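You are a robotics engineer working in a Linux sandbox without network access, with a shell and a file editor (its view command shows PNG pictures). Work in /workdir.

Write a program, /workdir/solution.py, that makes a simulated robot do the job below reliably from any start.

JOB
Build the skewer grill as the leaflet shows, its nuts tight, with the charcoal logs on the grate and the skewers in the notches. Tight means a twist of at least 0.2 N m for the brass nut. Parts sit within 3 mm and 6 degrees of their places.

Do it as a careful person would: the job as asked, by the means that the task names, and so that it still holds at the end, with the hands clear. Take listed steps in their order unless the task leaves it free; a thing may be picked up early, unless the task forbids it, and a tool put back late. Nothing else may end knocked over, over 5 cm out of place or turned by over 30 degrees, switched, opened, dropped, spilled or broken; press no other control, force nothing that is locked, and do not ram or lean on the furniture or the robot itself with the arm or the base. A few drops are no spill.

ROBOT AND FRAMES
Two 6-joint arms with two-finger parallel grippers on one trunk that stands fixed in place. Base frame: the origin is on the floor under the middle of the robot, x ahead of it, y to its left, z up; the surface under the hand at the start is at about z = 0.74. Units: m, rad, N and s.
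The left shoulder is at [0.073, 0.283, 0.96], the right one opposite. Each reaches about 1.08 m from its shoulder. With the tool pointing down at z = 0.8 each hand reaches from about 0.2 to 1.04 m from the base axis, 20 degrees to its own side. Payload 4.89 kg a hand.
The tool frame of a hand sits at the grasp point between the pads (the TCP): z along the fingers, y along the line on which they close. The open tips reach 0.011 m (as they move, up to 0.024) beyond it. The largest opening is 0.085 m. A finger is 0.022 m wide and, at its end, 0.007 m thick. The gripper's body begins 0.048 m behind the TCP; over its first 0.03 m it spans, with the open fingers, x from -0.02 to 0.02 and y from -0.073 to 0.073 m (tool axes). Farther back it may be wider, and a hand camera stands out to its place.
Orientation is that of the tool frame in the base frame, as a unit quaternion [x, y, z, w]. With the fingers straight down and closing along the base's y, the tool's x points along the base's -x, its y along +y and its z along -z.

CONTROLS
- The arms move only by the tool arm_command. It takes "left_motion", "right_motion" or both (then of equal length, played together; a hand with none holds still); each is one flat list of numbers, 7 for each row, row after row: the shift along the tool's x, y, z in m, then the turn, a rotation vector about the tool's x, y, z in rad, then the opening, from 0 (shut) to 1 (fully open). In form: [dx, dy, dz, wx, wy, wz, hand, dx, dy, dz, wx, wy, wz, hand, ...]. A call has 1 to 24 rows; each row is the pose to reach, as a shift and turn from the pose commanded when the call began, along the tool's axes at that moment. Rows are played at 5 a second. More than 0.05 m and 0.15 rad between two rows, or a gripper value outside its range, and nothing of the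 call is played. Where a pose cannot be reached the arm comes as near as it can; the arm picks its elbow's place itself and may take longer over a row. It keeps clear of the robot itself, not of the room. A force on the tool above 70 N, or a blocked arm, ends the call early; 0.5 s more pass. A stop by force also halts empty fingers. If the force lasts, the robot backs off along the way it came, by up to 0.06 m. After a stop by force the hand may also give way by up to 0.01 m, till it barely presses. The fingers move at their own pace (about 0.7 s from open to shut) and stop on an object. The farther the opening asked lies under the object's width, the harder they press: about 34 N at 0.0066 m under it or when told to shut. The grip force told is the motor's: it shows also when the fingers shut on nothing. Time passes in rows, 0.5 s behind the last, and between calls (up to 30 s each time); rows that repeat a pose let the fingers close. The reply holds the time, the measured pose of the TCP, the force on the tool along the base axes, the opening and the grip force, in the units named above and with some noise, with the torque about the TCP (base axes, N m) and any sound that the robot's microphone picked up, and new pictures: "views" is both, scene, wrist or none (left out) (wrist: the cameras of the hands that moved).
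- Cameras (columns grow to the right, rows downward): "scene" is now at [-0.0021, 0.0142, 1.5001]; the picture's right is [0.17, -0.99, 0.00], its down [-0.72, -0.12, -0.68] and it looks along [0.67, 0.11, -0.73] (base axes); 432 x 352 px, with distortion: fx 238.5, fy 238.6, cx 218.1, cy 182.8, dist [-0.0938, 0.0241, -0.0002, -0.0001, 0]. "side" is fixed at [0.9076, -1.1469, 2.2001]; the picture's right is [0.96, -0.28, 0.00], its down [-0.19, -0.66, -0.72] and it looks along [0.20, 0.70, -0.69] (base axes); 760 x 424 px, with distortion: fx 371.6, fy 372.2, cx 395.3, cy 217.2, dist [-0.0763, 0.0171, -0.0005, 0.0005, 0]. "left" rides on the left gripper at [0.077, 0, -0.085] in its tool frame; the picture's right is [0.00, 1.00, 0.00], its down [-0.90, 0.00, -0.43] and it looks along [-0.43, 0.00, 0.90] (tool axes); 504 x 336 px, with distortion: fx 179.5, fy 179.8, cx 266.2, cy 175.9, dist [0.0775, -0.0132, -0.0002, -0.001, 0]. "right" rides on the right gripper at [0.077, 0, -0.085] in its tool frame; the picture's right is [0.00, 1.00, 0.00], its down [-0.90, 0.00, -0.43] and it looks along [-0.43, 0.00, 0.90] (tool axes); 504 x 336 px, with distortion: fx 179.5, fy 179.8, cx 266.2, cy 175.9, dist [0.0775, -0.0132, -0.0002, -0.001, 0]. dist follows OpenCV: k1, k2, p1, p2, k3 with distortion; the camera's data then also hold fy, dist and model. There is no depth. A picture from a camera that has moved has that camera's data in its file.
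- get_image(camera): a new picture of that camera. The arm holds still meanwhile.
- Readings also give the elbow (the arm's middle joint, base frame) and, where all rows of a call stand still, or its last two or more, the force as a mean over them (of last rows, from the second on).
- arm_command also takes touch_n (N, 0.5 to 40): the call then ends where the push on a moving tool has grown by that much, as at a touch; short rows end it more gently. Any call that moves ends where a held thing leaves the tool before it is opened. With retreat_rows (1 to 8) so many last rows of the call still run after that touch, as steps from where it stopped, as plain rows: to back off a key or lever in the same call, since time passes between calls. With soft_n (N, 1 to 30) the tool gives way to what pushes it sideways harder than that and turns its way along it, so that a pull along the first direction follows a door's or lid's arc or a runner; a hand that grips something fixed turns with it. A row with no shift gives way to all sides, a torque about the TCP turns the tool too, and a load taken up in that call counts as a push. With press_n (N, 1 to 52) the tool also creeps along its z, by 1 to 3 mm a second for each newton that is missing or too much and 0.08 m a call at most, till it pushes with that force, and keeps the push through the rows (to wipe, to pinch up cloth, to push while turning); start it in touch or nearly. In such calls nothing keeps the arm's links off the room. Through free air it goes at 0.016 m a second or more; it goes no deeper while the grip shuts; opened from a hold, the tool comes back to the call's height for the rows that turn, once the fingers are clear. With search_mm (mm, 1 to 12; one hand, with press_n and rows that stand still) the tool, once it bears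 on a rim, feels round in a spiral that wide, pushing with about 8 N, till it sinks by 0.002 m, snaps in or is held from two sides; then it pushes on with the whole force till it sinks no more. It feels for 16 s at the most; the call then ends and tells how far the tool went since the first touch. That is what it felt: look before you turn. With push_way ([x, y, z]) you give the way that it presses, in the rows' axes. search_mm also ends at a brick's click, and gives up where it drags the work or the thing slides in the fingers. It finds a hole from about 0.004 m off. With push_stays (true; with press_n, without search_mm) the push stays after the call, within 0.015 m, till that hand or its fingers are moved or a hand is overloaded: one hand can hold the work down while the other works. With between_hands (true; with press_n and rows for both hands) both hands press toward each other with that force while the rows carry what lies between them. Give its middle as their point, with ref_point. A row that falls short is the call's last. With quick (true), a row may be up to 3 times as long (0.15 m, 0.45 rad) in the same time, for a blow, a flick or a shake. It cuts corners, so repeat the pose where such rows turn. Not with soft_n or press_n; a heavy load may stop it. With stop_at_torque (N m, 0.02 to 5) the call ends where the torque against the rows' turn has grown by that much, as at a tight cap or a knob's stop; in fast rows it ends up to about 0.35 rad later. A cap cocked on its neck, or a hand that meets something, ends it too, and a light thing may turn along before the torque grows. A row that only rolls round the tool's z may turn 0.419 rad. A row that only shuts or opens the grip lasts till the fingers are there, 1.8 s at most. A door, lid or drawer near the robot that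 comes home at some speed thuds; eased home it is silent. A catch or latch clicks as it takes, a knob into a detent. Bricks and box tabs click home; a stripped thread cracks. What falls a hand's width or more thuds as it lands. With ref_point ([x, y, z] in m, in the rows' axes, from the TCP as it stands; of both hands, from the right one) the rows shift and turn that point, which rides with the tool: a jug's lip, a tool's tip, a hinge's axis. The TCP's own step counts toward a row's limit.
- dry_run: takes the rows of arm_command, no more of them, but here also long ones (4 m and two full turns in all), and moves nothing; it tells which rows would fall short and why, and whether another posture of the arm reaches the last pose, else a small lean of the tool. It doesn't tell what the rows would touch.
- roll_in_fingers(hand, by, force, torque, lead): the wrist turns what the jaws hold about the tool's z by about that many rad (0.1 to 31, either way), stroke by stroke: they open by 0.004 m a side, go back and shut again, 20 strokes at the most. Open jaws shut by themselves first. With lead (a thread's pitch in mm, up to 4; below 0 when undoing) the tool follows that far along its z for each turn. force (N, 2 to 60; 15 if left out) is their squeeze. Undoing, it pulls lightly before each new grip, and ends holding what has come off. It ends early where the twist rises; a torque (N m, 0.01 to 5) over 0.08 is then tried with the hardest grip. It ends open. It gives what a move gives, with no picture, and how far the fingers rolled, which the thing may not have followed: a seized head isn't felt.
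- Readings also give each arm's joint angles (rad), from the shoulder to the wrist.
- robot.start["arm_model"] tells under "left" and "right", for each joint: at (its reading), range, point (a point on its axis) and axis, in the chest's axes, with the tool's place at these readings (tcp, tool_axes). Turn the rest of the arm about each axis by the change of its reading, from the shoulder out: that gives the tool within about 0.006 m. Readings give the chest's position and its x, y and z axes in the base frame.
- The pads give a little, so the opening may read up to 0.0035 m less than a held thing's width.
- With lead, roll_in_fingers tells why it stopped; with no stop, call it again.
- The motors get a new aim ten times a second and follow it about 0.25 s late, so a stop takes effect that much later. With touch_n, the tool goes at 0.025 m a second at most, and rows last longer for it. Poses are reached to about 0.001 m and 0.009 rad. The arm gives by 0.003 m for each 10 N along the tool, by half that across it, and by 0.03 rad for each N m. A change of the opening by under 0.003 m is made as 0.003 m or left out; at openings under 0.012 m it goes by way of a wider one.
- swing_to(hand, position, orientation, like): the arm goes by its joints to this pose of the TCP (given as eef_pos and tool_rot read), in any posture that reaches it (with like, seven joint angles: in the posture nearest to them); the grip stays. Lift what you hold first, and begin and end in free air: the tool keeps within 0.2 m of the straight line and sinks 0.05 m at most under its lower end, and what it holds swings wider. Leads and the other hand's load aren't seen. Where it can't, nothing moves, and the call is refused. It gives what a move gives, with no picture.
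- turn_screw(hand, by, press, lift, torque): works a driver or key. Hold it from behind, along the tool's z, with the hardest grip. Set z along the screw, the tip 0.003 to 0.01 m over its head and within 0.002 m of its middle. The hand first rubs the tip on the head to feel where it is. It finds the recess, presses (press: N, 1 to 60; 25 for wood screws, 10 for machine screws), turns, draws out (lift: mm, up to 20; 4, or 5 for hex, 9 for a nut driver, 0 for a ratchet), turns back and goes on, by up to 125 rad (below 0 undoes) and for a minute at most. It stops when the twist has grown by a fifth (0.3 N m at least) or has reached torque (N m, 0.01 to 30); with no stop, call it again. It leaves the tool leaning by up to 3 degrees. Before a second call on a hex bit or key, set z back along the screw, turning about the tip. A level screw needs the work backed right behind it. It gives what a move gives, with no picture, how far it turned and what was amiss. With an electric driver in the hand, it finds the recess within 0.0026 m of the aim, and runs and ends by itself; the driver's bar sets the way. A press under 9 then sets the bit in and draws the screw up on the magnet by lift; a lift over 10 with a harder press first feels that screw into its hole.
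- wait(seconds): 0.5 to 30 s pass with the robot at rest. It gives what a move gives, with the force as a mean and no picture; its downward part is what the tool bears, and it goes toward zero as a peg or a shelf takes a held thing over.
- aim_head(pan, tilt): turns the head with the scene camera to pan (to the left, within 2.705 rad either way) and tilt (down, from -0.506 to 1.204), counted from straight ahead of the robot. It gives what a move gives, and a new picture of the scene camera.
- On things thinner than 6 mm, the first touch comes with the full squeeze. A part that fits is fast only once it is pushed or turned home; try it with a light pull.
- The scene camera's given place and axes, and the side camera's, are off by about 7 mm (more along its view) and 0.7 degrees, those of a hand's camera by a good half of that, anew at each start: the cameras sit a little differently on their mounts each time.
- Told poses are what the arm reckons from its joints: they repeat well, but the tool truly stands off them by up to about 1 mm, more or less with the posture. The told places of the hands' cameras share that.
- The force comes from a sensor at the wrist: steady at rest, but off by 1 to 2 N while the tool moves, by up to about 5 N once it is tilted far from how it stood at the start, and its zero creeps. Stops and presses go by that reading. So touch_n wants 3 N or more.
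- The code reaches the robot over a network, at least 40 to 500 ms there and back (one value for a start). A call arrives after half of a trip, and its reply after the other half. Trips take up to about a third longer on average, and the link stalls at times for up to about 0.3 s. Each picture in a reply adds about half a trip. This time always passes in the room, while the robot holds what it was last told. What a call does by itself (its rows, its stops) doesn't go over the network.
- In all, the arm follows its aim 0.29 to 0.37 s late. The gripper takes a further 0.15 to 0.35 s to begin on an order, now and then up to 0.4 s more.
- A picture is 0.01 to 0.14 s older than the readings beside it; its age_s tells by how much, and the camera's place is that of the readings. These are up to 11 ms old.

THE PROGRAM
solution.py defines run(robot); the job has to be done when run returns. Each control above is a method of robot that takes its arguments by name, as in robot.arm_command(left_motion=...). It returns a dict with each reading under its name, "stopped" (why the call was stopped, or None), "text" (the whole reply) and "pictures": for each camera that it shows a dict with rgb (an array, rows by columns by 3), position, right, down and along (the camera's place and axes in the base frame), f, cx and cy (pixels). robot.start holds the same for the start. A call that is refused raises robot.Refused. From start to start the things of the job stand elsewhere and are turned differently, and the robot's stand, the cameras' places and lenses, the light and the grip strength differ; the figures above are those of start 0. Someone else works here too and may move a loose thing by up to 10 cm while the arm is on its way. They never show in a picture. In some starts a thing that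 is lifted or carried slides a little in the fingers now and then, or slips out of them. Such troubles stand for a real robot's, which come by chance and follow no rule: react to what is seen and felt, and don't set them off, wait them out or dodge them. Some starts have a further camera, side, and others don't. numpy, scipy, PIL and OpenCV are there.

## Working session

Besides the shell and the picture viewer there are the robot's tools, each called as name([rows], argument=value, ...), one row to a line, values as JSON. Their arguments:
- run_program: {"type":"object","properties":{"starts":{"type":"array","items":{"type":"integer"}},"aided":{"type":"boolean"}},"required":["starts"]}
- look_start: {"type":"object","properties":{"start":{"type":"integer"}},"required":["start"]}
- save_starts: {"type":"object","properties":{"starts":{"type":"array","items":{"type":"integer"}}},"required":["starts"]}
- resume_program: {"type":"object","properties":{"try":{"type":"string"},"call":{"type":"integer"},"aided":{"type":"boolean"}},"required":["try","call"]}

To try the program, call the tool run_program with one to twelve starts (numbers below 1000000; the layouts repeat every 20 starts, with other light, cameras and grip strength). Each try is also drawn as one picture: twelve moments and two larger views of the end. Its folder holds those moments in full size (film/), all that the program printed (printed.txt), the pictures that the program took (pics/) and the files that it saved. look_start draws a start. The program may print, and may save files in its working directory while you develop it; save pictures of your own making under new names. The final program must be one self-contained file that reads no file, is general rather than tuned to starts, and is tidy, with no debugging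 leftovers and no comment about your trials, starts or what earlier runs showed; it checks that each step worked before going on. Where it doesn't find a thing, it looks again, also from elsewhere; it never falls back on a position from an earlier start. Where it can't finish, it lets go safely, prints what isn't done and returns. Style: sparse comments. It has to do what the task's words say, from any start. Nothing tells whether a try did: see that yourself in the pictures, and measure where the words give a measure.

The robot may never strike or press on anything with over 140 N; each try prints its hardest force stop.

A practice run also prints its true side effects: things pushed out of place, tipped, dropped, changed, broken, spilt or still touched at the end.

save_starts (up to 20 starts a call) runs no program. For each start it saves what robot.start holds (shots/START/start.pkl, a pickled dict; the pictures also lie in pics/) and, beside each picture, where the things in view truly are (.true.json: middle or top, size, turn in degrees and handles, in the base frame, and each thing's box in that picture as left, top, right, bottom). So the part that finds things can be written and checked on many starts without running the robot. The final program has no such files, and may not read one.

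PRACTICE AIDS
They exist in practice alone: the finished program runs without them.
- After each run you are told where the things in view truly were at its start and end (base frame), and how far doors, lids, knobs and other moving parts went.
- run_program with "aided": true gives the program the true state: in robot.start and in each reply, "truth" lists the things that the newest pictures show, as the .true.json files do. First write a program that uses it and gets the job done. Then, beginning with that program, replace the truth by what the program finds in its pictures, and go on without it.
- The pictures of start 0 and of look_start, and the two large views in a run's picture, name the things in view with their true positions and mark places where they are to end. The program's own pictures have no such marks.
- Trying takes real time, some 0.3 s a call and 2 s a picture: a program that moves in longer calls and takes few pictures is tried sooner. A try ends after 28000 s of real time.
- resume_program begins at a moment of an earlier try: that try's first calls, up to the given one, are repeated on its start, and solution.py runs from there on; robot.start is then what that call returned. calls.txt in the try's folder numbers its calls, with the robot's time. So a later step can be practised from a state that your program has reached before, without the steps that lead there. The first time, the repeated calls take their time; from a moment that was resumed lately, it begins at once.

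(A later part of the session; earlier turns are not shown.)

run_program(starts=[261,263,265,267,269,270,271,274,275,276,277,279])

```text
start 261: the program ran to its end; ended at 1658 s after 390 calls; force stops 0; side effects: none; picture: runs/029_start261/film.png
truly, at the start (base frame, m): skewer grill frame middle [0.81, 0.14, 0.793], turned -90.0 degrees; long firebrick middle [0.593, 0.46, 0.77], turned 90.0 degrees; long firebrick middle [0.854, 0.374, 0.77], turned -5.0 degrees; long firebrick middle [0.962, 0.372, 0.77], turned -76.0 degrees; long firebrick middle [0.693, 0.282, 0.77], turned 76.0 degrees; short firebrick middle [0.733, 0.615, 0.77], turned 36.0 degrees; short firebrick middle [0.701, 0.399, 0.77], turned -21.0 degrees; fire grate middle [0.742, -0.074, 0.749], turned 0.0 degrees; charcoal log middle [0.707, 0.517, 0.754], turned 97.0 degrees; charcoal log middle [0.784, 0.486, 0.754], turned -47.0 degrees; charcoal log middle [0.972, 0.499, 0.754], turned -54.0 degrees; notched rail middle [0.586, 0.157, 0.751], turned -96.0 degrees; notched rail middle [0.639, 0.14, 0.751], turned -90.0 degrees; chicken skewer middle [0.862, -0.18, 0.759], turned -103.0 degrees; chicken skewer middle [0.851, -0.23, 0.759], turned -101.0 degrees; chicken skewer middle [0.839, -0.28, 0.759], turned -105.0 degrees
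truly, at the end (base frame, m): skewer grill frame middle [0.781, 0.14, 0.793], turned -90.0 degrees; long firebrick middle [0.839, 0.203, 0.799], turned 90.0 degrees; long firebrick middle [0.839, 0.076, 0.799], turned -90.0 degrees; long firebrick middle [0.723, 0.203, 0.799], turned -90.0 degrees; long firebrick middle [0.723, 0.077, 0.799], turned 90.0 degrees; short firebrick middle [0.781, 0.004, 0.799], turned 0.0 degrees; short firebrick middle [0.782, 0.275, 0.799], turned 0.0 degrees; fire grate middle [0.781, 0.141, 0.778], turned 90.0 degrees; charcoal log middle [0.781, 0.14, 0.801], turned 47.0 degrees; charcoal log middle [0.781, 0.211, 0.801], turned -83.0 degrees; charcoal log middle [0.781, 0.07, 0.801], turned 83.0 degrees; notched rail middle [0.84, 0.139, 0.84], turned -90.0 degrees; notched rail middle [0.723, 0.14, 0.84], turned -90.0 degrees; chicken skewer middle [0.781, 0.118, 0.842], turned -91.0 degrees; chicken skewer middle [0.782, 0.07, 0.842], turned -90.0 degrees; chicken skewer middle [0.781, 0.208, 0.842], turned -91.0 degrees
The grill is built.

start 263: the program ran to its end; ended at 1517 s after 334 calls; force stops 0; side effects: none; picture: runs/029_start263/film.png
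truly, at the start (base frame, m): skewer grill frame middle [0.653, -0.021, 0.793], turned -84.0 degrees; long firebrick middle [0.469, 0.319, 0.77], turned 65.0 degrees; long firebrick middle [0.563, 0.208, 0.77], turned -30.0 degrees; long firebrick middle [0.91, 0.281, 0.77], turned 103.0 degrees; long firebrick middle [0.797, 0.227, 0.77], turned 11.0 degrees; short firebrick middle [0.627, 0.304, 0.77], turned 3.0 degrees; short firebrick middle [0.605, 0.464, 0.77], turned -108.0 degrees; fire grate middle [0.582, -0.224, 0.749], turned 2.0 degrees; charcoal log middle [0.545, 0.409, 0.754], turned 82.0 degrees; charcoal log middle [0.663, 0.364, 0.754], turned -47.0 degrees; charcoal log middle [0.786, 0.316, 0.754], turned -81.0 degrees; notched rail middle [0.407, -0.003, 0.751], turned 85.0 degrees; notched rail middle [0.463, 0.089, 0.751], turned -90.0 degrees; chicken skewer middle [0.649, -0.332, 0.759], turned -77.0 degrees; chicken skewer middle [0.661, -0.382, 0.759], turned -75.0 degrees; chicken skewer middle [0.672, -0.431, 0.759], turned -78.0 degrees
truly, at the end (base frame, m): skewer grill frame middle [0.652, -0.021, 0.793], turned -84.0 degrees; long firebrick middle [0.589, 0.036, 0.799], turned 95.0 degrees; long firebrick middle [0.601, -0.09, 0.799], turned -84.0 degrees; long firebrick middle [0.704, 0.047, 0.799], turned 95.0 degrees; long firebrick middle [0.717, -0.078, 0.799], turned -84.0 degrees; short firebrick middle [0.639, 0.113, 0.799], turned 5.0 degrees; short firebrick middle [0.666, -0.156, 0.799], turned -174.0 degrees; fire grate middle [0.652, -0.021, 0.778], turned 96.0 degrees; charcoal log middle [0.66, -0.091, 0.801], turned 104.0 degrees; charcoal log middle [0.652, -0.021, 0.801], turned 140.0 degrees; charcoal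 log middle [0.645, 0.049, 0.801], turned -91.0 degrees; notched rail middle [0.595, -0.027, 0.84], turned 96.0 degrees; notched rail middle [0.711, -0.016, 0.84], turned -84.0 degrees; chicken skewer middle [0.655, -0.044, 0.842], turned -84.0 degrees; chicken skewer middle [0.65, 0.002, 0.842], turned -85.0 degrees; chicken skewer middle [0.66, -0.091, 0.842], turned -84.0 degrees
The grill is built.

start 265: the program ran to its end; ended at 1585 s after 355 calls; force stops 0; side effects: none; picture: runs/029_start265/film.png
truly, at the start (base frame, m): skewer grill frame middle [0.71, 0.09, 0.793], turned -90.0 degrees; long firebrick middle [0.557, 0.411, 0.77], turned -110.0 degrees; long firebrick middle [0.598, 0.19, 0.77], turned 111.0 degrees; long firebrick middle [0.662, 0.35, 0.77], turned 83.0 degrees; long firebrick middle [0.803, 0.364, 0.77], turned -126.0 degrees; short firebrick middle [0.481, 0.507, 0.77], turned 60.0 degrees; short firebrick middle [0.453, 0.235, 0.77], turned 101.0 degrees; fire grate middle [0.622, -0.125, 0.749], turned -5.0 degrees; charcoal log middle [0.645, 0.471, 0.754], turned 84.0 degrees; charcoal log middle [0.711, 0.507, 0.754], turned -57.0 degrees; notched rail middle [0.5, 0.085, 0.751], turned -91.0 degrees; notched rail middle [0.539, 0.09, 0.751], turned -90.0 degrees; chicken skewer middle [0.622, -0.249, 0.759], turned -71.0 degrees; chicken skewer middle [0.638, -0.297, 0.759], turned -69.0 degrees; chicken skewer middle [0.655, -0.345, 0.759], turned -73.0 degrees; chicken skewer middle [0.671, -0.394, 0.759], turned -72.0 degrees
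truly, at the end (base frame, m): skewer grill frame middle [0.71, 0.09, 0.793], turned -90.0 degrees; long firebrick middle [0.652, 0.153, 0.799], turned -90.0 degrees; long firebrick middle [0.767, 0.027, 0.799], turned 90.0 degrees; long firebrick middle [0.768, 0.154, 0.799], turned 90.0 degrees; long firebrick middle [0.652, 0.027, 0.799], turned -90.0 degrees; short firebrick middle [0.71, -0.045, 0.799], turned 0.0 degrees; short firebrick middle [0.71, 0.224, 0.799], turned -180.0 degrees; fire grate middle [0.71, 0.09, 0.778], turned 90.0 degrees; charcoal log middle [0.709, 0.161, 0.801], turned -93.0 degrees; charcoal log middle [0.711, 0.09, 0.801], turned -113.0 degrees; charcoal log middle [0.711, 0.019, 0.801], turned 94.0 degrees; notched rail middle [0.652, 0.09, 0.84], turned -90.0 degrees; notched rail middle [0.768, 0.089, 0.84], turned -90.0 degrees; chicken skewer middle [0.71, 0.158, 0.842], turned -90.0 degrees; chicken skewer middle [0.711, 0.113, 0.842], turned -90.0 degrees; chicken skewer middle [0.71, 0.02, 0.842], turned -90.0 degrees
The grill is built.

start 267: the program ran to its end; ended at 1684 s after 363 calls; force stops 0; side effects: none; picture: runs/029_start267/film.png
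truly, at the start (base frame, m): skewer grill frame middle [0.663, 0.044, 0.793], turned -91.0 degrees; long firebrick middle [0.476, 0.474, 0.77], turned 137.0 degrees; long firebrick middle [0.516, 0.32, 0.77], turned -109.0 degrees; long firebrick middle [0.41, 0.276, 0.77], turned -100.0 degrees; long firebrick middle [0.686, 0.525, 0.77], turned -16.0 degrees; short firebrick middle [0.743, 0.32, 0.77], turned -98.0 degrees; short firebrick middle [0.629, 0.29, 0.77], turned -109.0 degrees; fire grate middle [0.686, -0.164, 0.749], turned -5.0 degrees; charcoal log middle [0.567, 0.451, 0.754], turned 87.0 degrees; charcoal log middle [0.63, 0.393, 0.754], turned -61.0 degrees; charcoal log middle [0.838, 0.29, 0.754], turned -41.0 degrees; notched rail middle [0.427, 0.044, 0.751], turned -93.0 degrees; notched rail middle [0.474, 0.087, 0.751], turned -90.0 degrees; chicken skewer middle [0.569, -0.283, 0.759], turned -84.0 degrees; chicken skewer middle [0.574, -0.334, 0.759], turned -82.0 degrees; chicken skewer middle [0.579, -0.384, 0.759], turned -86.0 degrees
truly, at the end (base frame, m): skewer grill frame middle [0.663, 0.044, 0.793], turned -91.0 degrees; long firebrick middle [0.72, -0.02, 0.799], turned 89.0 degrees; long firebrick middle [0.605, 0.108, 0.799], turned -91.0 degrees; long firebrick middle [0.722, 0.107, 0.799], turned -91.0 degrees; long firebrick middle [0.604, -0.019, 0.799], turned -90.0 degrees; short firebrick middle [0.661, -0.092, 0.799], turned 179.0 degrees; short firebrick middle [0.665, 0.179, 0.799], turned -1.0 degrees; fire grate middle [0.663, 0.044, 0.778], turned 89.0 degrees; charcoal log middle [0.663, 0.044, 0.801], turned -102.0 degrees; charcoal log middle [0.664, 0.114, 0.801], turned -95.0 degrees; charcoal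 log middle [0.663, -0.027, 0.801], turned 94.0 degrees; notched rail middle [0.605, 0.044, 0.84], turned -91.0 degrees; notched rail middle [0.721, 0.043, 0.84], turned -91.0 degrees; chicken skewer middle [0.663, -0.025, 0.842], turned -91.0 degrees; chicken skewer middle [0.664, 0.021, 0.842], turned -91.0 degrees; chicken skewer middle [0.664, 0.067, 0.842], turned -91.0 degrees
The grill is built.

start 269: the program ran to its end; ended at 1775 s after 409 calls; force stops 0; side effects: none; picture: runs/029_start269/film.png
truly, at the start (base frame, m): skewer grill frame middle [0.819, 0.077, 0.793], turned 95.0 degrees; long firebrick middle [0.564, 0.362, 0.77], turned 94.0 degrees; long firebrick middle [0.623, 0.484, 0.77], turned -89.0 degrees; long firebrick middle [0.87, 0.346, 0.77], turned -76.0 degrees; long firebrick middle [0.771, 0.348, 0.77], turned -78.0 degrees; short firebrick middle [0.508, 0.348, 0.77], turned 76.0 degrees; short firebrick middle [0.686, 0.579, 0.77], turned 76.0 degrees; fire grate middle [0.691, -0.135, 0.749], turned -2.0 degrees; charcoal log middle [0.671, 0.474, 0.754], turned 81.0 degrees; charcoal log middle [0.625, 0.369, 0.754], turned -11.0 degrees; charcoal log middle [0.899, 0.476, 0.754], turned -46.0 degrees; notched rail middle [0.532, 0.114, 0.751], turned -84.0 degrees; notched rail middle [0.599, 0.085, 0.751], turned -92.0 degrees; chicken skewer middle [0.77, -0.248, 0.759], turned -82.0 degrees; chicken skewer middle [0.777, -0.298, 0.759], turned -80.0 degrees; chicken skewer middle [0.785, -0.349, 0.759], turned -83.0 degrees
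truly, at the end (base frame, m): skewer grill frame middle [0.796, 0.076, 0.793], turned 95.0 degrees; long firebrick middle [0.734, 0.134, 0.799], turned 94.0 degrees; long firebrick middle [0.744, 0.008, 0.799], turned -85.0 degrees; long firebrick middle [0.849, 0.144, 0.799], turned -85.0 degrees; long firebrick middle [0.86, 0.018, 0.799], turned -85.0 degrees; short firebrick middle [0.808, -0.059, 0.799], turned 5.0 degrees; short firebrick middle [0.785, 0.21, 0.799], turned 5.0 degrees; fire grate middle [0.797, 0.076, 0.778], turned -85.0 degrees; charcoal log middle [0.803, 0.005, 0.801], turned 95.0 degrees; charcoal log middle [0.791, 0.145, 0.801], turned -86.0 degrees; charcoal log middle [0.797, 0.076, 0.801], turned -86.0 degrees; notched rail middle [0.739, 0.07, 0.84], turned -85.0 degrees; notched rail middle [0.855, 0.08, 0.84], turned -85.0 degrees; chicken skewer middle [0.799, 0.053, 0.842], turned -85.0 degrees; chicken skewer middle [0.803, 0.006, 0.842], turned -85.0 degrees; chicken skewer middle [0.795, 0.098, 0.842], turned -85.0 degrees
The grill is built.

start 270: the program ran to its end; ended at 1567 s after 370 calls; force stops 0; side effects: none; picture: runs/029_start270/film.png
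truly, at the start (base frame, m): skewer grill frame middle [0.71, -0.06, 0.793], turned -90.0 degrees; long firebrick middle [0.52, 0.207, 0.77], turned -34.0 degrees; long firebrick middle [0.498, 0.371, 0.77], turned -90.0 degrees; long firebrick middle [0.693, 0.184, 0.77], turned -104.0 degrees; long firebrick middle [0.861, 0.279, 0.77], turned 150.0 degrees; short firebrick middle [0.638, 0.468, 0.77], turned -41.0 degrees; short firebrick middle [0.746, 0.396, 0.77], turned 15.0 degrees; fire grate middle [0.583, -0.26, 0.749], turned -4.0 degrees; charcoal log middle [0.567, 0.32, 0.754], turned 92.0 degrees; charcoal log middle [0.621, 0.346, 0.754], turned -43.0 degrees; charcoal log middle [0.689, 0.329, 0.754], turned -56.0 degrees; notched rail middle [0.48, -0.014, 0.751], turned -89.0 degrees; notched rail middle [0.539, -0.06, 0.751], turned -90.0 degrees; chicken skewer middle [0.751, -0.355, 0.759], turned -97.0 degrees; chicken skewer middle [0.745, -0.406, 0.759], turned -95.0 degrees; chicken skewer middle [0.739, -0.456, 0.759], turned -98.0 degrees
truly, at the end (base frame, m): skewer grill frame middle [0.71, -0.06, 0.793], turned -90.0 degrees; long firebrick middle [0.769, -0.123, 0.799], turned -90.0 degrees; long firebrick middle [0.768, 0.003, 0.799], turned -90.0 degrees; long firebrick middle [0.651, 0.004, 0.799], turned -90.0 degrees; long firebrick middle [0.651, -0.124, 0.799], turned 90.0 degrees; short firebrick middle [0.709, -0.196, 0.799], turned 180.0 degrees; short firebrick middle [0.709, 0.075, 0.799], turned 1.0 degrees; fire grate middle [0.71, -0.06, 0.778], turned 90.0 degrees; charcoal log middle [0.71, 0.011, 0.801], turned -91.0 degrees; charcoal log middle [0.71, -0.131, 0.801], turned 180.0 degrees; charcoal log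 middle [0.71, -0.06, 0.801], turned -94.0 degrees; notched rail middle [0.652, -0.06, 0.84], turned -90.0 degrees; notched rail middle [0.768, -0.06, 0.84], turned -90.0 degrees; chicken skewer middle [0.709, -0.084, 0.842], turned -90.0 degrees; chicken skewer middle [0.709, -0.038, 0.842], turned -90.0 degrees; chicken skewer middle [0.71, 0.008, 0.842], turned -90.0 degrees
The grill is built.

start 271: the program ran to its end; ended at 1688 s after 357 calls; force stops 0; side effects: none; picture: runs/029_start271/film.png
truly, at the start (base frame, m): skewer grill frame middle [0.729, -0.007, 0.793], turned -95.0 degrees; long firebrick middle [0.544, 0.232, 0.77], turned -96.0 degrees; long firebrick middle [0.513, 0.377, 0.77], turned 102.0 degrees; long firebrick middle [0.646, 0.178, 0.77], turned 7.0 degrees; long firebrick middle [0.756, 0.247, 0.77], turned -33.0 degrees; short firebrick middle [1.007, 0.274, 0.77], turned 166.0 degrees; short firebrick middle [0.581, 0.418, 0.77], turned -120.0 degrees; fire grate middle [0.787, -0.214, 0.749], turned -2.0 degrees; charcoal log middle [0.685, 0.366, 0.754], turned 126.0 degrees; charcoal log middle [0.863, 0.289, 0.754], turned -31.0 degrees; charcoal log middle [0.82, 0.388, 0.754], turned -50.0 degrees; notched rail middle [0.547, -0.035, 0.751], turned -89.0 degrees; notched rail middle [0.609, -0.011, 0.751], turned -90.0 degrees; chicken skewer middle [0.753, -0.332, 0.759], turned -86.0 degrees; chicken skewer middle [0.757, -0.383, 0.759], turned -84.0 degrees; chicken skewer middle [0.761, -0.434, 0.759], turned -87.0 degrees
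truly, at the end (base frame, m): skewer grill frame middle [0.729, -0.007, 0.793], turned -95.0 degrees; long firebrick middle [0.782, -0.076, 0.799], turned -95.0 degrees; long firebrick middle [0.792, 0.051, 0.799], turned 86.0 degrees; long firebrick middle [0.677, 0.062, 0.799], turned 85.0 degrees; long firebrick middle [0.667, -0.066, 0.799], turned -95.0 degrees; short firebrick middle [0.718, -0.142, 0.799], turned 176.0 degrees; short firebrick middle [0.74, 0.128, 0.799], turned 175.0 degrees; fire grate middle [0.729, -0.007, 0.778], turned 85.0 degrees; charcoal log middle [0.729, -0.007, 0.801], turned 98.0 degrees; charcoal log middle [0.724, -0.077, 0.801], turned 90.0 degrees; charcoal log middle [0.736, 0.063, 0.801], turned -103.0 degrees; notched rail middle [0.67, -0.003, 0.84], turned -95.0 degrees; notched rail middle [0.787, -0.012, 0.84], turned -95.0 degrees; chicken skewer middle [0.735, 0.062, 0.842], turned -95.0 degrees; chicken skewer middle [0.727, -0.03, 0.842], turned -95.0 degrees; chicken skewer middle [0.732, 0.015, 0.842], turned -95.0 degrees
The grill is built.

start 274: the program ran to its end; ended at 1753 s after 374 calls; force stops 0; side effects: none; picture: runs/029_start274/film.png
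truly, at the start (base frame, m): skewer grill frame middle [0.81, 0.09, 0.793], turned -90.0 degrees; long firebrick middle [0.621, 0.341, 0.77], turned -67.0 degrees; long firebrick middle [0.773, 0.583, 0.77], turned -140.0 degrees; long firebrick middle [0.962, 0.445, 0.77], turned 63.0 degrees; long firebrick middle [0.819, 0.336, 0.77], turned 117.0 degrees; short firebrick middle [0.649, 0.529, 0.77], turned -41.0 degrees; short firebrick middle [0.733, 0.303, 0.77], turned -81.0 degrees; fire grate middle [0.804, -0.123, 0.749], turned 2.0 degrees; charcoal log middle [0.73, 0.432, 0.754], turned 75.0 degrees; charcoal log middle [0.787, 0.472, 0.754], turned -45.0 degrees; charcoal log middle [0.849, 0.482, 0.754], turned -88.0 degrees; notched rail middle [0.58, 0.055, 0.751], turned -88.0 degrees; notched rail middle [0.63, 0.09, 0.751], turned -91.0 degrees; chicken skewer middle [0.808, -0.2, 0.759], turned -88.0 degrees; chicken skewer middle [0.81, -0.251, 0.759], turned -87.0 degrees; chicken skewer middle [0.811, -0.302, 0.759], turned -90.0 degrees
truly, at the end (base frame, m): skewer grill frame middle [0.81, 0.09, 0.793], turned -90.0 degrees; long firebrick middle [0.751, 0.154, 0.799], turned -90.0 degrees; long firebrick middle [0.868, 0.027, 0.799], turned 90.0 degrees; long firebrick middle [0.868, 0.153, 0.799], turned 90.0 degrees; long firebrick middle [0.751, 0.027, 0.799], turned 90.0 degrees; short firebrick middle [0.809, -0.046, 0.799], turned 180.0 degrees; short firebrick middle [0.809, 0.225, 0.799], turned 0.0 degrees; fire grate middle [0.81, 0.09, 0.778], turned 90.0 degrees; charcoal log middle [0.809, 0.161, 0.801], turned -87.0 degrees; charcoal log middle [0.81, 0.019, 0.801], turned 85.0 degrees; charcoal log middle [0.809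, 0.091, 0.801], turned -76.0 degrees; notched rail middle [0.751, 0.09, 0.84], turned -90.0 degrees; notched rail middle [0.868, 0.089, 0.84], turned -90.0 degrees; chicken skewer middle [0.811, 0.067, 0.842], turned -90.0 degrees; chicken skewer middle [0.81, 0.021, 0.842], turned -90.0 degrees; chicken skewer middle [0.81, 0.159, 0.842], turned -90.0 degrees
The grill is built.

start 275: the program ran to its end; ended at 1666 s after 350 calls; force stops 0; side effects: none; picture: runs/029_start275/film.png
truly, at the start (base frame, m): skewer grill frame middle [0.619, 0.15, 0.793], turned -92.0 degrees; long firebrick middle [0.403, 0.415, 0.77], turned -78.0 degrees; long firebrick middle [0.622, 0.645, 0.77], turned 112.0 degrees; long firebrick middle [0.493, 0.399, 0.77], turned 34.0 degrees; long firebrick middle [0.72, 0.395, 0.77], turned 149.0 degrees; short firebrick middle [0.46, 0.545, 0.77], turned -173.0 degrees; short firebrick middle [0.346, 0.37, 0.77], turned 92.0 degrees; fire grate middle [0.647, -0.069, 0.749], turned 1.0 degrees; charcoal log middle [0.539, 0.528, 0.754], turned 92.0 degrees; charcoal log middle [0.604, 0.472, 0.754], turned -48.0 degrees; charcoal log middle [0.728, 0.488, 0.754], turned -78.0 degrees; notched rail middle [0.363, 0.156, 0.751], turned -91.0 degrees; notched rail middle [0.429, 0.151, 0.751], turned -90.0 degrees; chicken skewer middle [0.501, -0.162, 0.759], turned -99.0 degrees; chicken skewer middle [0.493, -0.212, 0.759], turned -97.0 degrees; chicken skewer middle [0.485, -0.262, 0.759], turned -101.0 degrees
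truly, at the end (base frame, m): skewer grill frame middle [0.619, 0.15, 0.793], turned -92.0 degrees; long firebrick middle [0.563, 0.215, 0.799], turned -92.0 degrees; long firebrick middle [0.678, 0.211, 0.799], turned 88.0 degrees; long firebrick middle [0.675, 0.084, 0.799], turned -92.0 degrees; long firebrick middle [0.558, 0.089, 0.799], turned 88.0 degrees; short firebrick middle [0.622, 0.284, 0.799], turned 178.0 degrees; short firebrick middle [0.614, 0.015, 0.799], turned -2.0 degrees; fire grate middle [0.619, 0.149, 0.778], turned 89.0 degrees; charcoal log middle [0.616, 0.08, 0.801], turned 78.0 degrees; charcoal log middle [0.62, 0.22, 0.801], turned -86.0 degrees; charcoal log middle [0.619, 0.15, 0.801], turned -76.0 degrees; notched rail middle [0.561, 0.153, 0.84], turned -92.0 degrees; notched rail middle [0.677, 0.148, 0.84], turned -92.0 degrees; chicken skewer middle [0.618, 0.081, 0.842], turned -92.0 degrees; chicken skewer middle [0.622, 0.219, 0.842], turned -92.0 degrees; chicken skewer middle [0.62, 0.173, 0.842], turned -92.0 degrees
The grill is built.

start 276: the program ran to its end; ended at 1626 s after 342 calls; force stops 0; side effects: none; picture: runs/029_start276/film.png
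truly, at the start (base frame, m): skewer grill frame middle [0.81, 0.09, 0.793], turned -90.0 degrees; long firebrick middle [0.667, 0.552, 0.77], turned 91.0 degrees; long firebrick middle [0.665, 0.383, 0.77], turned 77.0 degrees; long firebrick middle [0.942, 0.16, 0.77], turned 80.0 degrees; long firebrick middle [0.762, 0.392, 0.77], turned 173.0 degrees; short firebrick middle [0.582, 0.417, 0.77], turned -134.0 degrees; short firebrick middle [0.925, 0.357, 0.77], turned 163.0 degrees; fire grate middle [0.73, -0.12, 0.749], turned 0.0 degrees; charcoal log middle [0.741, 0.488, 0.754], turned 86.0 degrees; charcoal log middle [0.802, 0.492, 0.754], turned -34.0 degrees; charcoal log middle [0.886, 0.508, 0.754], turned -63.0 degrees; notched rail middle [0.583, 0.098, 0.751], turned -94.0 degrees; notched rail middle [0.639, 0.09, 0.751], turned -90.0 degrees; chicken skewer middle [0.823, -0.207, 0.759], turned -96.0 degrees; chicken skewer middle [0.817, -0.258, 0.759], turned -95.0 degrees; chicken skewer middle [0.812, -0.309, 0.759], turned -98.0 degrees
truly, at the end (base frame, m): skewer grill frame middle [0.81, 0.09, 0.793], turned -90.0 degrees; long firebrick middle [0.868, 0.026, 0.799], turned 90.0 degrees; long firebrick middle [0.752, 0.153, 0.799], turned 90.0 degrees; long firebrick middle [0.868, 0.153, 0.799], turned 90.0 degrees; long firebrick middle [0.751, 0.027, 0.799], turned 90.0 degrees; short firebrick middle [0.809, -0.045, 0.799], turned 179.0 degrees; short firebrick middle [0.81, 0.225, 0.799], turned 180.0 degrees; fire grate middle [0.809, 0.09, 0.778], turned -90.0 degrees; charcoal log middle [0.81, 0.09, 0.801], turned -92.0 degrees; charcoal log middle [0.809, 0.161, 0.801], turned -90.0 degrees; charcoal log middle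 [0.81, 0.02, 0.801], turned 91.0 degrees; notched rail middle [0.868, 0.091, 0.84], turned -90.0 degrees; notched rail middle [0.752, 0.091, 0.84], turned -90.0 degrees; chicken skewer middle [0.81, 0.068, 0.842], turned -90.0 degrees; chicken skewer middle [0.81, 0.021, 0.842], turned -90.0 degrees; chicken skewer middle [0.81, 0.16, 0.842], turned -90.0 degrees
The grill is built.

start 277: the program ran to its end; ended at 2151 s after 504 calls; force stops 0; side effects: none; picture: runs/029_start277/film.png
truly, at the start (base frame, m): skewer grill frame middle [0.66, -0.06, 0.793], turned -90.0 degrees; long firebrick middle [0.54, 0.399, 0.77], turned -13.0 degrees; long firebrick middle [0.523, 0.167, 0.77], turned -91.0 degrees; long firebrick middle [0.476, 0.183, 0.77], turned 103.0 degrees; long firebrick middle [0.637, 0.193, 0.77], turned 108.0 degrees; short firebrick middle [0.528, 0.307, 0.77], turned -78.0 degrees; short firebrick middle [0.43, 0.342, 0.77], turned 90.0 degrees; fire grate middle [0.599, -0.28, 0.749], turned 1.0 degrees; charcoal log middle [0.596, 0.308, 0.754], turned 91.0 degrees; charcoal log middle [0.571, 0.194, 0.754], turned -33.0 degrees; charcoal log middle [0.669, 0.337, 0.754], turned -46.0 degrees; notched rail middle [0.428, -0.104, 0.751], turned -90.0 degrees; notched rail middle [0.471, -0.05, 0.751], turned -89.0 degrees; chicken skewer middle [0.597, -0.383, 0.759], turned -99.0 degrees; chicken skewer middle [0.589, -0.433, 0.759], turned -97.0 degrees; chicken skewer middle [0.581, -0.484, 0.759], turned -100.0 degrees
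truly, at the end (base frame, m): skewer grill frame middle [0.657, -0.059, 0.793], turned -91.0 degrees; long firebrick middle [0.598, -0.122, 0.799], turned -91.0 degrees; long firebrick middle [0.715, -0.124, 0.799], turned -91.0 degrees; long firebrick middle [0.6, 0.006, 0.799], turned 89.0 degrees; long firebrick middle [0.717, 0.003, 0.799], turned 89.0 degrees; short firebrick middle [0.655, -0.195, 0.799], turned 179.0 degrees; short firebrick middle [0.66, 0.075, 0.799], turned -1.0 degrees; fire grate middle [0.657, -0.06, 0.778], turned 89.0 degrees; charcoal log middle [0.659, 0.011, 0.801], turned -93.0 degrees; charcoal log middle [0.657, -0.127, 0.801], turned -96.0 degrees; charcoal log middle [0.657, -0.059, 0.801], turned -96.0 degrees; notched rail middle [0.716, -0.06, 0.84], turned -91.0 degrees; notched rail middle [0.6, -0.057, 0.84], turned -91.0 degrees; chicken skewer middle [0.658, -0.037, 0.842], turned -91.0 degrees; chicken skewer middle [0.659, 0.011, 0.842], turned -91.0 degrees; chicken skewer middle [0.657, -0.127, 0.842], turned -91.0 degrees
The grill is built.

start 279: the program ran to its end; ended at 1577 s after 341 calls; force stops 0; side effects: none; picture: runs/029_start279/film.png
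truly, at the start (base frame, m): skewer grill frame middle [0.603, 0.032, 0.793], turned -88.0 degrees; long firebrick middle [0.589, 0.316, 0.77], turned 45.0 degrees; long firebrick middle [0.411, 0.226, 0.77], turned -11.0 degrees; long firebrick middle [0.832, 0.324, 0.77], turned 72.0 degrees; long firebrick middle [0.743, 0.221, 0.77], turned -81.0 degrees; short firebrick middle [0.506, 0.527, 0.77], turned -173.0 degrees; short firebrick middle [0.446, 0.405, 0.77], turned 130.0 degrees; fire grate middle [0.512, -0.179, 0.749], turned 7.0 degrees; charcoal log middle [0.529, 0.432, 0.754], turned 93.0 degrees; charcoal log middle [0.694, 0.332, 0.754], turned -38.0 degrees; charcoal log middle [0.646, 0.445, 0.754], turned -30.0 degrees; notched rail middle [0.365, -0.067, 0.751], turned 91.0 degrees; notched rail middle [0.44, 0.041, 0.751], turned -93.0 degrees; chicken skewer middle [0.582, -0.298, 0.759], turned -106.0 degrees; chicken skewer middle [0.568, -0.347, 0.759], turned -104.0 degrees; chicken skewer middle [0.553, -0.396, 0.759], turned -108.0 degrees
truly, at the end (base frame, m): skewer grill frame middle [0.602, 0.032, 0.793], turned -88.0 degrees; long firebrick middle [0.541, 0.094, 0.799], turned 92.0 degrees; long firebrick middle [0.547, -0.034, 0.799], turned -88.0 degrees; long firebrick middle [0.663, -0.028, 0.799], turned 93.0 degrees; long firebrick middle [0.658, 0.099, 0.799], turned -88.0 degrees; short firebrick middle [0.597, 0.167, 0.799], turned -178.0 degrees; short firebrick middle [0.608, -0.102, 0.799], turned 2.0 degrees; fire grate middle [0.602, 0.032, 0.778], turned 92.0 degrees; charcoal log middle [0.602, 0.033, 0.801], turned -86.0 degrees; charcoal log middle [0.599, 0.103, 0.801], turned -87.0 degrees; charcoal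 log middle [0.605, -0.038, 0.801], turned 91.0 degrees; notched rail middle [0.544, 0.029, 0.84], turned 93.0 degrees; notched rail middle [0.66, 0.034, 0.84], turned -88.0 degrees; chicken skewer middle [0.603, 0.01, 0.842], turned -88.0 degrees; chicken skewer middle [0.604, -0.037, 0.842], turned -87.0 degrees; chicken skewer middle [0.599, 0.101, 0.842], turned -88.0 degrees
The grill is built.
```

```bash
cd /workdir && ls runs/029_start277 && grep -n "TROUBLE\|UNPLACED\|shift\|REFUSED\|slide\|from under" runs/029_*/notes.txt | cut -c1-190; grep "sits log" runs/029_start277/notes.txt | tail -40
```

```text
calls.txt
film
film.png
log.pkl
notes.txt
pics
printed.txt
solution.py
states.pkl
runs/029_start261/notes.txt:21:25 shift long brick [693.6 281.4 770.0] up [-0.0 -0.0 100.0] to [630.0 -250.0 740.0] [0.0 0.0 100.0] 2.9 0.799 right w 18 30 tool [6.6 25.0 -96.6]
runs/029_start261/notes.txt:34:38 shift nut [704.7 -2.3 747.1] up [0.0 -0.0 100.0] to [690.0 -160.0 740.0] [0.0 0.0 100.0] 4.37 1.6 left w 25 45 tool [0.0 -0.0 -100.0]
runs/029_start261/notes.txt:131:133 TROUBLE the long brick has slipped out of the fingers [593.7 460.2 930.4]
runs/029_start265/notes.txt:192:179 TROUBLE the rail is not where it was [539.0 90.6 800.8]
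runs/029_start265/notes.txt:282:265 shift nut [608.1 -53.9 747.1] up [-0.0 -0.0 100.0] to [540.0 -10.0 740.0] [0.0 0.0 100.0] 0.936 0.0424 left w 25 55 tool [20.7 1.5 -97.8]
runs/029_start267/notes.txt:55:57 TROUBLE the log is not where it was [637.2 386.4 899.9]
runs/029_start267/notes.txt:175:149 TROUBLE the short brick has slipped out of the fingers [631.2 279.7 934.8]
runs/029_start267/notes.txt:183:152 shift short brick [650.6 253.0 749.0] up [-0.0 100.0 0.0] to [495.0 -134.0 784.5] [100.0 0.0 0.0] 13 0.632 left w 60 85.2 tool [-38.1 -46.6 -79.9]
runs/029_start267/notes.txt:198:167 shift short brick [480.5 -160.5 784.5] up [-100.0 -0.0 0.0] to [510.0 -160.0 800.0] [0.0 0.0 -100.0] 2.59 0.648 left w 18 48 tool [-35.3 -61.2 -70.7]
runs/029_start269/notes.txt:92:96 UNPLACED log (-70.5, 0, 47.0, 0)
runs/029_start269/notes.txt:234:214 TROUBLE the rail is not where it was [598.9 86.1 801.1]
runs/029_start270/notes.txt:62:61 TROUBLE the log has slipped out of the fingers [660.0 132.6 903.2]
runs/029_start270/notes.txt:113:97 UNPLACED log (-70.5, 0, 47.0, 0)
runs/029_start271/notes.txt:43:47 TROUBLE the log is not where it was [863.5 288.1 807.2]
runs/029_start271/notes.txt:282:265 shift nut [895.2 11.1 747.1] up [0.0 -0.0 100.0] to [570.0 -10.0 740.0] [0.0 0.0 100.0] 1.27 0.111 right w 25 55 tool [16.9 12.1 -97.8]
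runs/029_start274/notes.txt:150:143 TROUBLE the short brick is not where it was [644.2 522.1 897.5]
runs/029_start274/notes.txt:215:194 TROUBLE the rail has slipped out of the fingers [645.2 89.9 916.8]
runs/029_start274/notes.txt:301:279 TROUBLE the nut does not sit in the fingers as it should [869.5 224.0 888.0]
runs/029_start275/notes.txt:43:43 TROUBLE the log is not where it was [603.9 472.3 806.7]
runs/029_start275/notes.txt:160:132 TROUBLE the long brick has slipped out of the fingers [403.3 415.6 829.6]
runs/029_start275/notes.txt:175:143 TROUBLE the long brick has slipped out of the fingers [406.6 412.3 934.1]
runs/029_start276/notes.txt:70:69 TROUBLE the log is not where it was [740.6 487.5 806.8]
runs/029_start277/notes.txt:65:72 shift log [570.0 196.6 754.0] up [0.0 -0.0 100.0] to [750.0 260.0 739.9] [0.0 0.0 100.0] 0.433 0.984 left w 60 85.2 tool [-0.0 0.0 -100.0]
runs/029_start277/notes.txt:170:163 TROUBLE the short brick has slipped out of the fingers [534.2 294.6 935.1]
runs/029_start277/notes.txt:177:166 shift short brick [491.9 273.1 749.0] up [0.0 100.0 0.0] to [570.0 170.0 784.5] [100.0 0.0 0.0] 11.1 0.518 left w 60 85.2 tool [0.5 60.2 -79.9]
runs/029_start277/notes.txt:192:180 shift short brick [541.0 169.9 784.5] up [-100.0 0.0 0.0] to [570.0 170.0 740.0] [0.0 0.0 100.0] 2.59 0.527 left w 18 48 tool [-70.7 -0.3 -70.7]
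runs/029_start277/notes.txt:199:186 TROUBLE the short brick does not sit in the fingers as it should [564.7 169.7 820.6]
runs/029_start277/notes.txt:338:310 TROUBLE the nut has slipped out of the fingers [599.9 -190.2 867.4]
runs/029_start277/notes.txt:351:317 shift nut [628.2 -152.8 794.1] up [-0.0 -0.0 100.0] to [480.0 50.0 740.0] [0.0 0.0 100.0] 4.79 0.258 right w 25 32 tool [-20.0 -5.6 -97.8]
runs/029_start277/notes.txt:356:324 TROUBLE the fingers did not close on the nut [634.0 -151.2 872.4]
runs/029_start277/notes.txt:366:330 shift nut [627.5 -153.8 794.1] up [0.0 -0.0 100.0] to [480.0 50.0 740.0] [0.0 0.0 100.0] 6.6 0.258 right w 25 32 tool [-40.7 -11.4 -90.6]
runs/029_start277/notes.txt:371:337 TROUBLE the fingers did not close on the nut [637.8 -150.6 875.0]
runs/029_start277/notes.txt:381:343 shift nut [627.3 -153.5 794.1] up [0.0 -0.0 100.0] to [480.0 50.0 740.0] [0.0 0.0 100.0] 5.82 0.258 left w 25 32 tool [-20.0 -5.6 -97.8]
runs/029_start277/notes.txt:398:360 TROUBLE the nut lies the other way up [479.3 47.5 792.7]
runs/029_start277/notes.txt:402:364 shift nut [480.8 46.6 747.1] up [0.0 0.0 -100.0] to [480.1 57.0 755.1] [48.0 -85.5 -19.8] 13.6 0.258 left w 25 55 tool [-12.7 -40.3 -90.6]
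runs/029_start277/notes.txt:410:371 TROUBLE the nut has slipped out of the fingers [482.1 62.1 903.8]
runs/029_start277/notes.txt:420:376 TROUBLE the nut lies the other way up [466.7 42.1 793.7]
runs/029_start277/notes.txt:423:380 shift nut [467.4 41.4 747.1] up [0.0 0.0 -100.0] to [479.9 57.0 755.1] [48.0 85.5 -19.8] 13.6 0.258 left w 25 55 tool [-15.9 39.2 -90.6]
runs/029_start277/notes.txt:437:393 shift nut [479.4 52.2 752.5] up [96.6 -25.9 -0.0] to [481.1 52.6 742.5] [36.0 -14.9 92.1] 3.4 0.258 left w 25 55 tool [-10.0 70.6 -70.1]
101   sits log (0, 0) [0.3 0.3 0.0 0.1 0.2 8.7] 0.913
101   sits log (70.5, 0) [-0.6 -0.4 -0.0 0.0 -0.1 1.7] 0.828
101   sits log (-70.5, 0) [-1.1 -0.0 0.0 -0.1 -0.0 5.7] 0.843
156   sits log (0, 0) [0.7 0.1 0.0 0.1 0.2 8.1] 0.911
156   sits log (70.5, 0) [-0.5 -0.6 -0.1 0.0 -0.1 0.0] 0.831
156   sits log (-70.5, 0) [-1.5 0.2 -0.0 -0.1 0.0 2.3] 0.845
228   sits log (0, 0) [0.7 0.1 0.0 0.0 -0.1 9.7] 0.855
228   sits log (70.5, 0) [-0.8 -0.6 0.1 -0.0 -0.1 0.8] 0.895
228   sits log (-70.5, 0) [-1.3 0.4 -0.0 0.1 -0.1 1.6] 0.904
258   sits log (0, 0) [-0.7 0.4 -0.0 -0.0 -0.1 15.1] 0.873
258   sits log (70.5, 0) [0.3 -0.2 -0.1 -0.1 -0.0 2.4] 0.886
258   sits log (-70.5, 0) [-1.4 0.2 -0.0 0.1 -0.1 3.3] 0.906
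317   sits log (0, 0) [-0.5 0.4 -0.0 0.0 -0.1 14.6] 0.875
317   sits log (70.5, 0) [-0.8 -0.2 -0.0 -0.0 -0.1 2.6] 0.892
317   sits log (-70.5, 0) [-1.4 0.4 -0.1 0.1 -0.1 4.1] 0.911
330   sits log (0, 0) [-0.6 0.3 -0.0 -0.1 -0.1 11.5] 0.879
330   sits log (70.5, 0) [-0.6 -0.2 0.0 -0.0 -0.2 2.9] 0.892
330   sits log (-70.5, 0) [-2.2 0.5 -0.0 0.1 -0.1 -14.7] 0.916
343   sits log (0, 0) [-0.5 0.4 -0.0 -0.0 -0.1 11.0] 0.888
343   sits log (70.5, 0) [-0.8 -0.2 0.0 -0.0 -0.1 3.4] 0.888
343   sits log (-70.5, 0) [-2.1 0.5 -0.0 0.1 -0.0 -13.7] 0.924
446   sits log (0, 0) [1.0 0.3 -0.0 0.0 0.1 10.0] 0.899
446   sits log (70.5, 0) [-0.4 -0.2 -0.0 -0.1 -0.1 2.0] 0.854
446   sits log (-70.5, 0) [-2.2 0.6 0.0 -0.0 -0.1 0.0] 0.884
```

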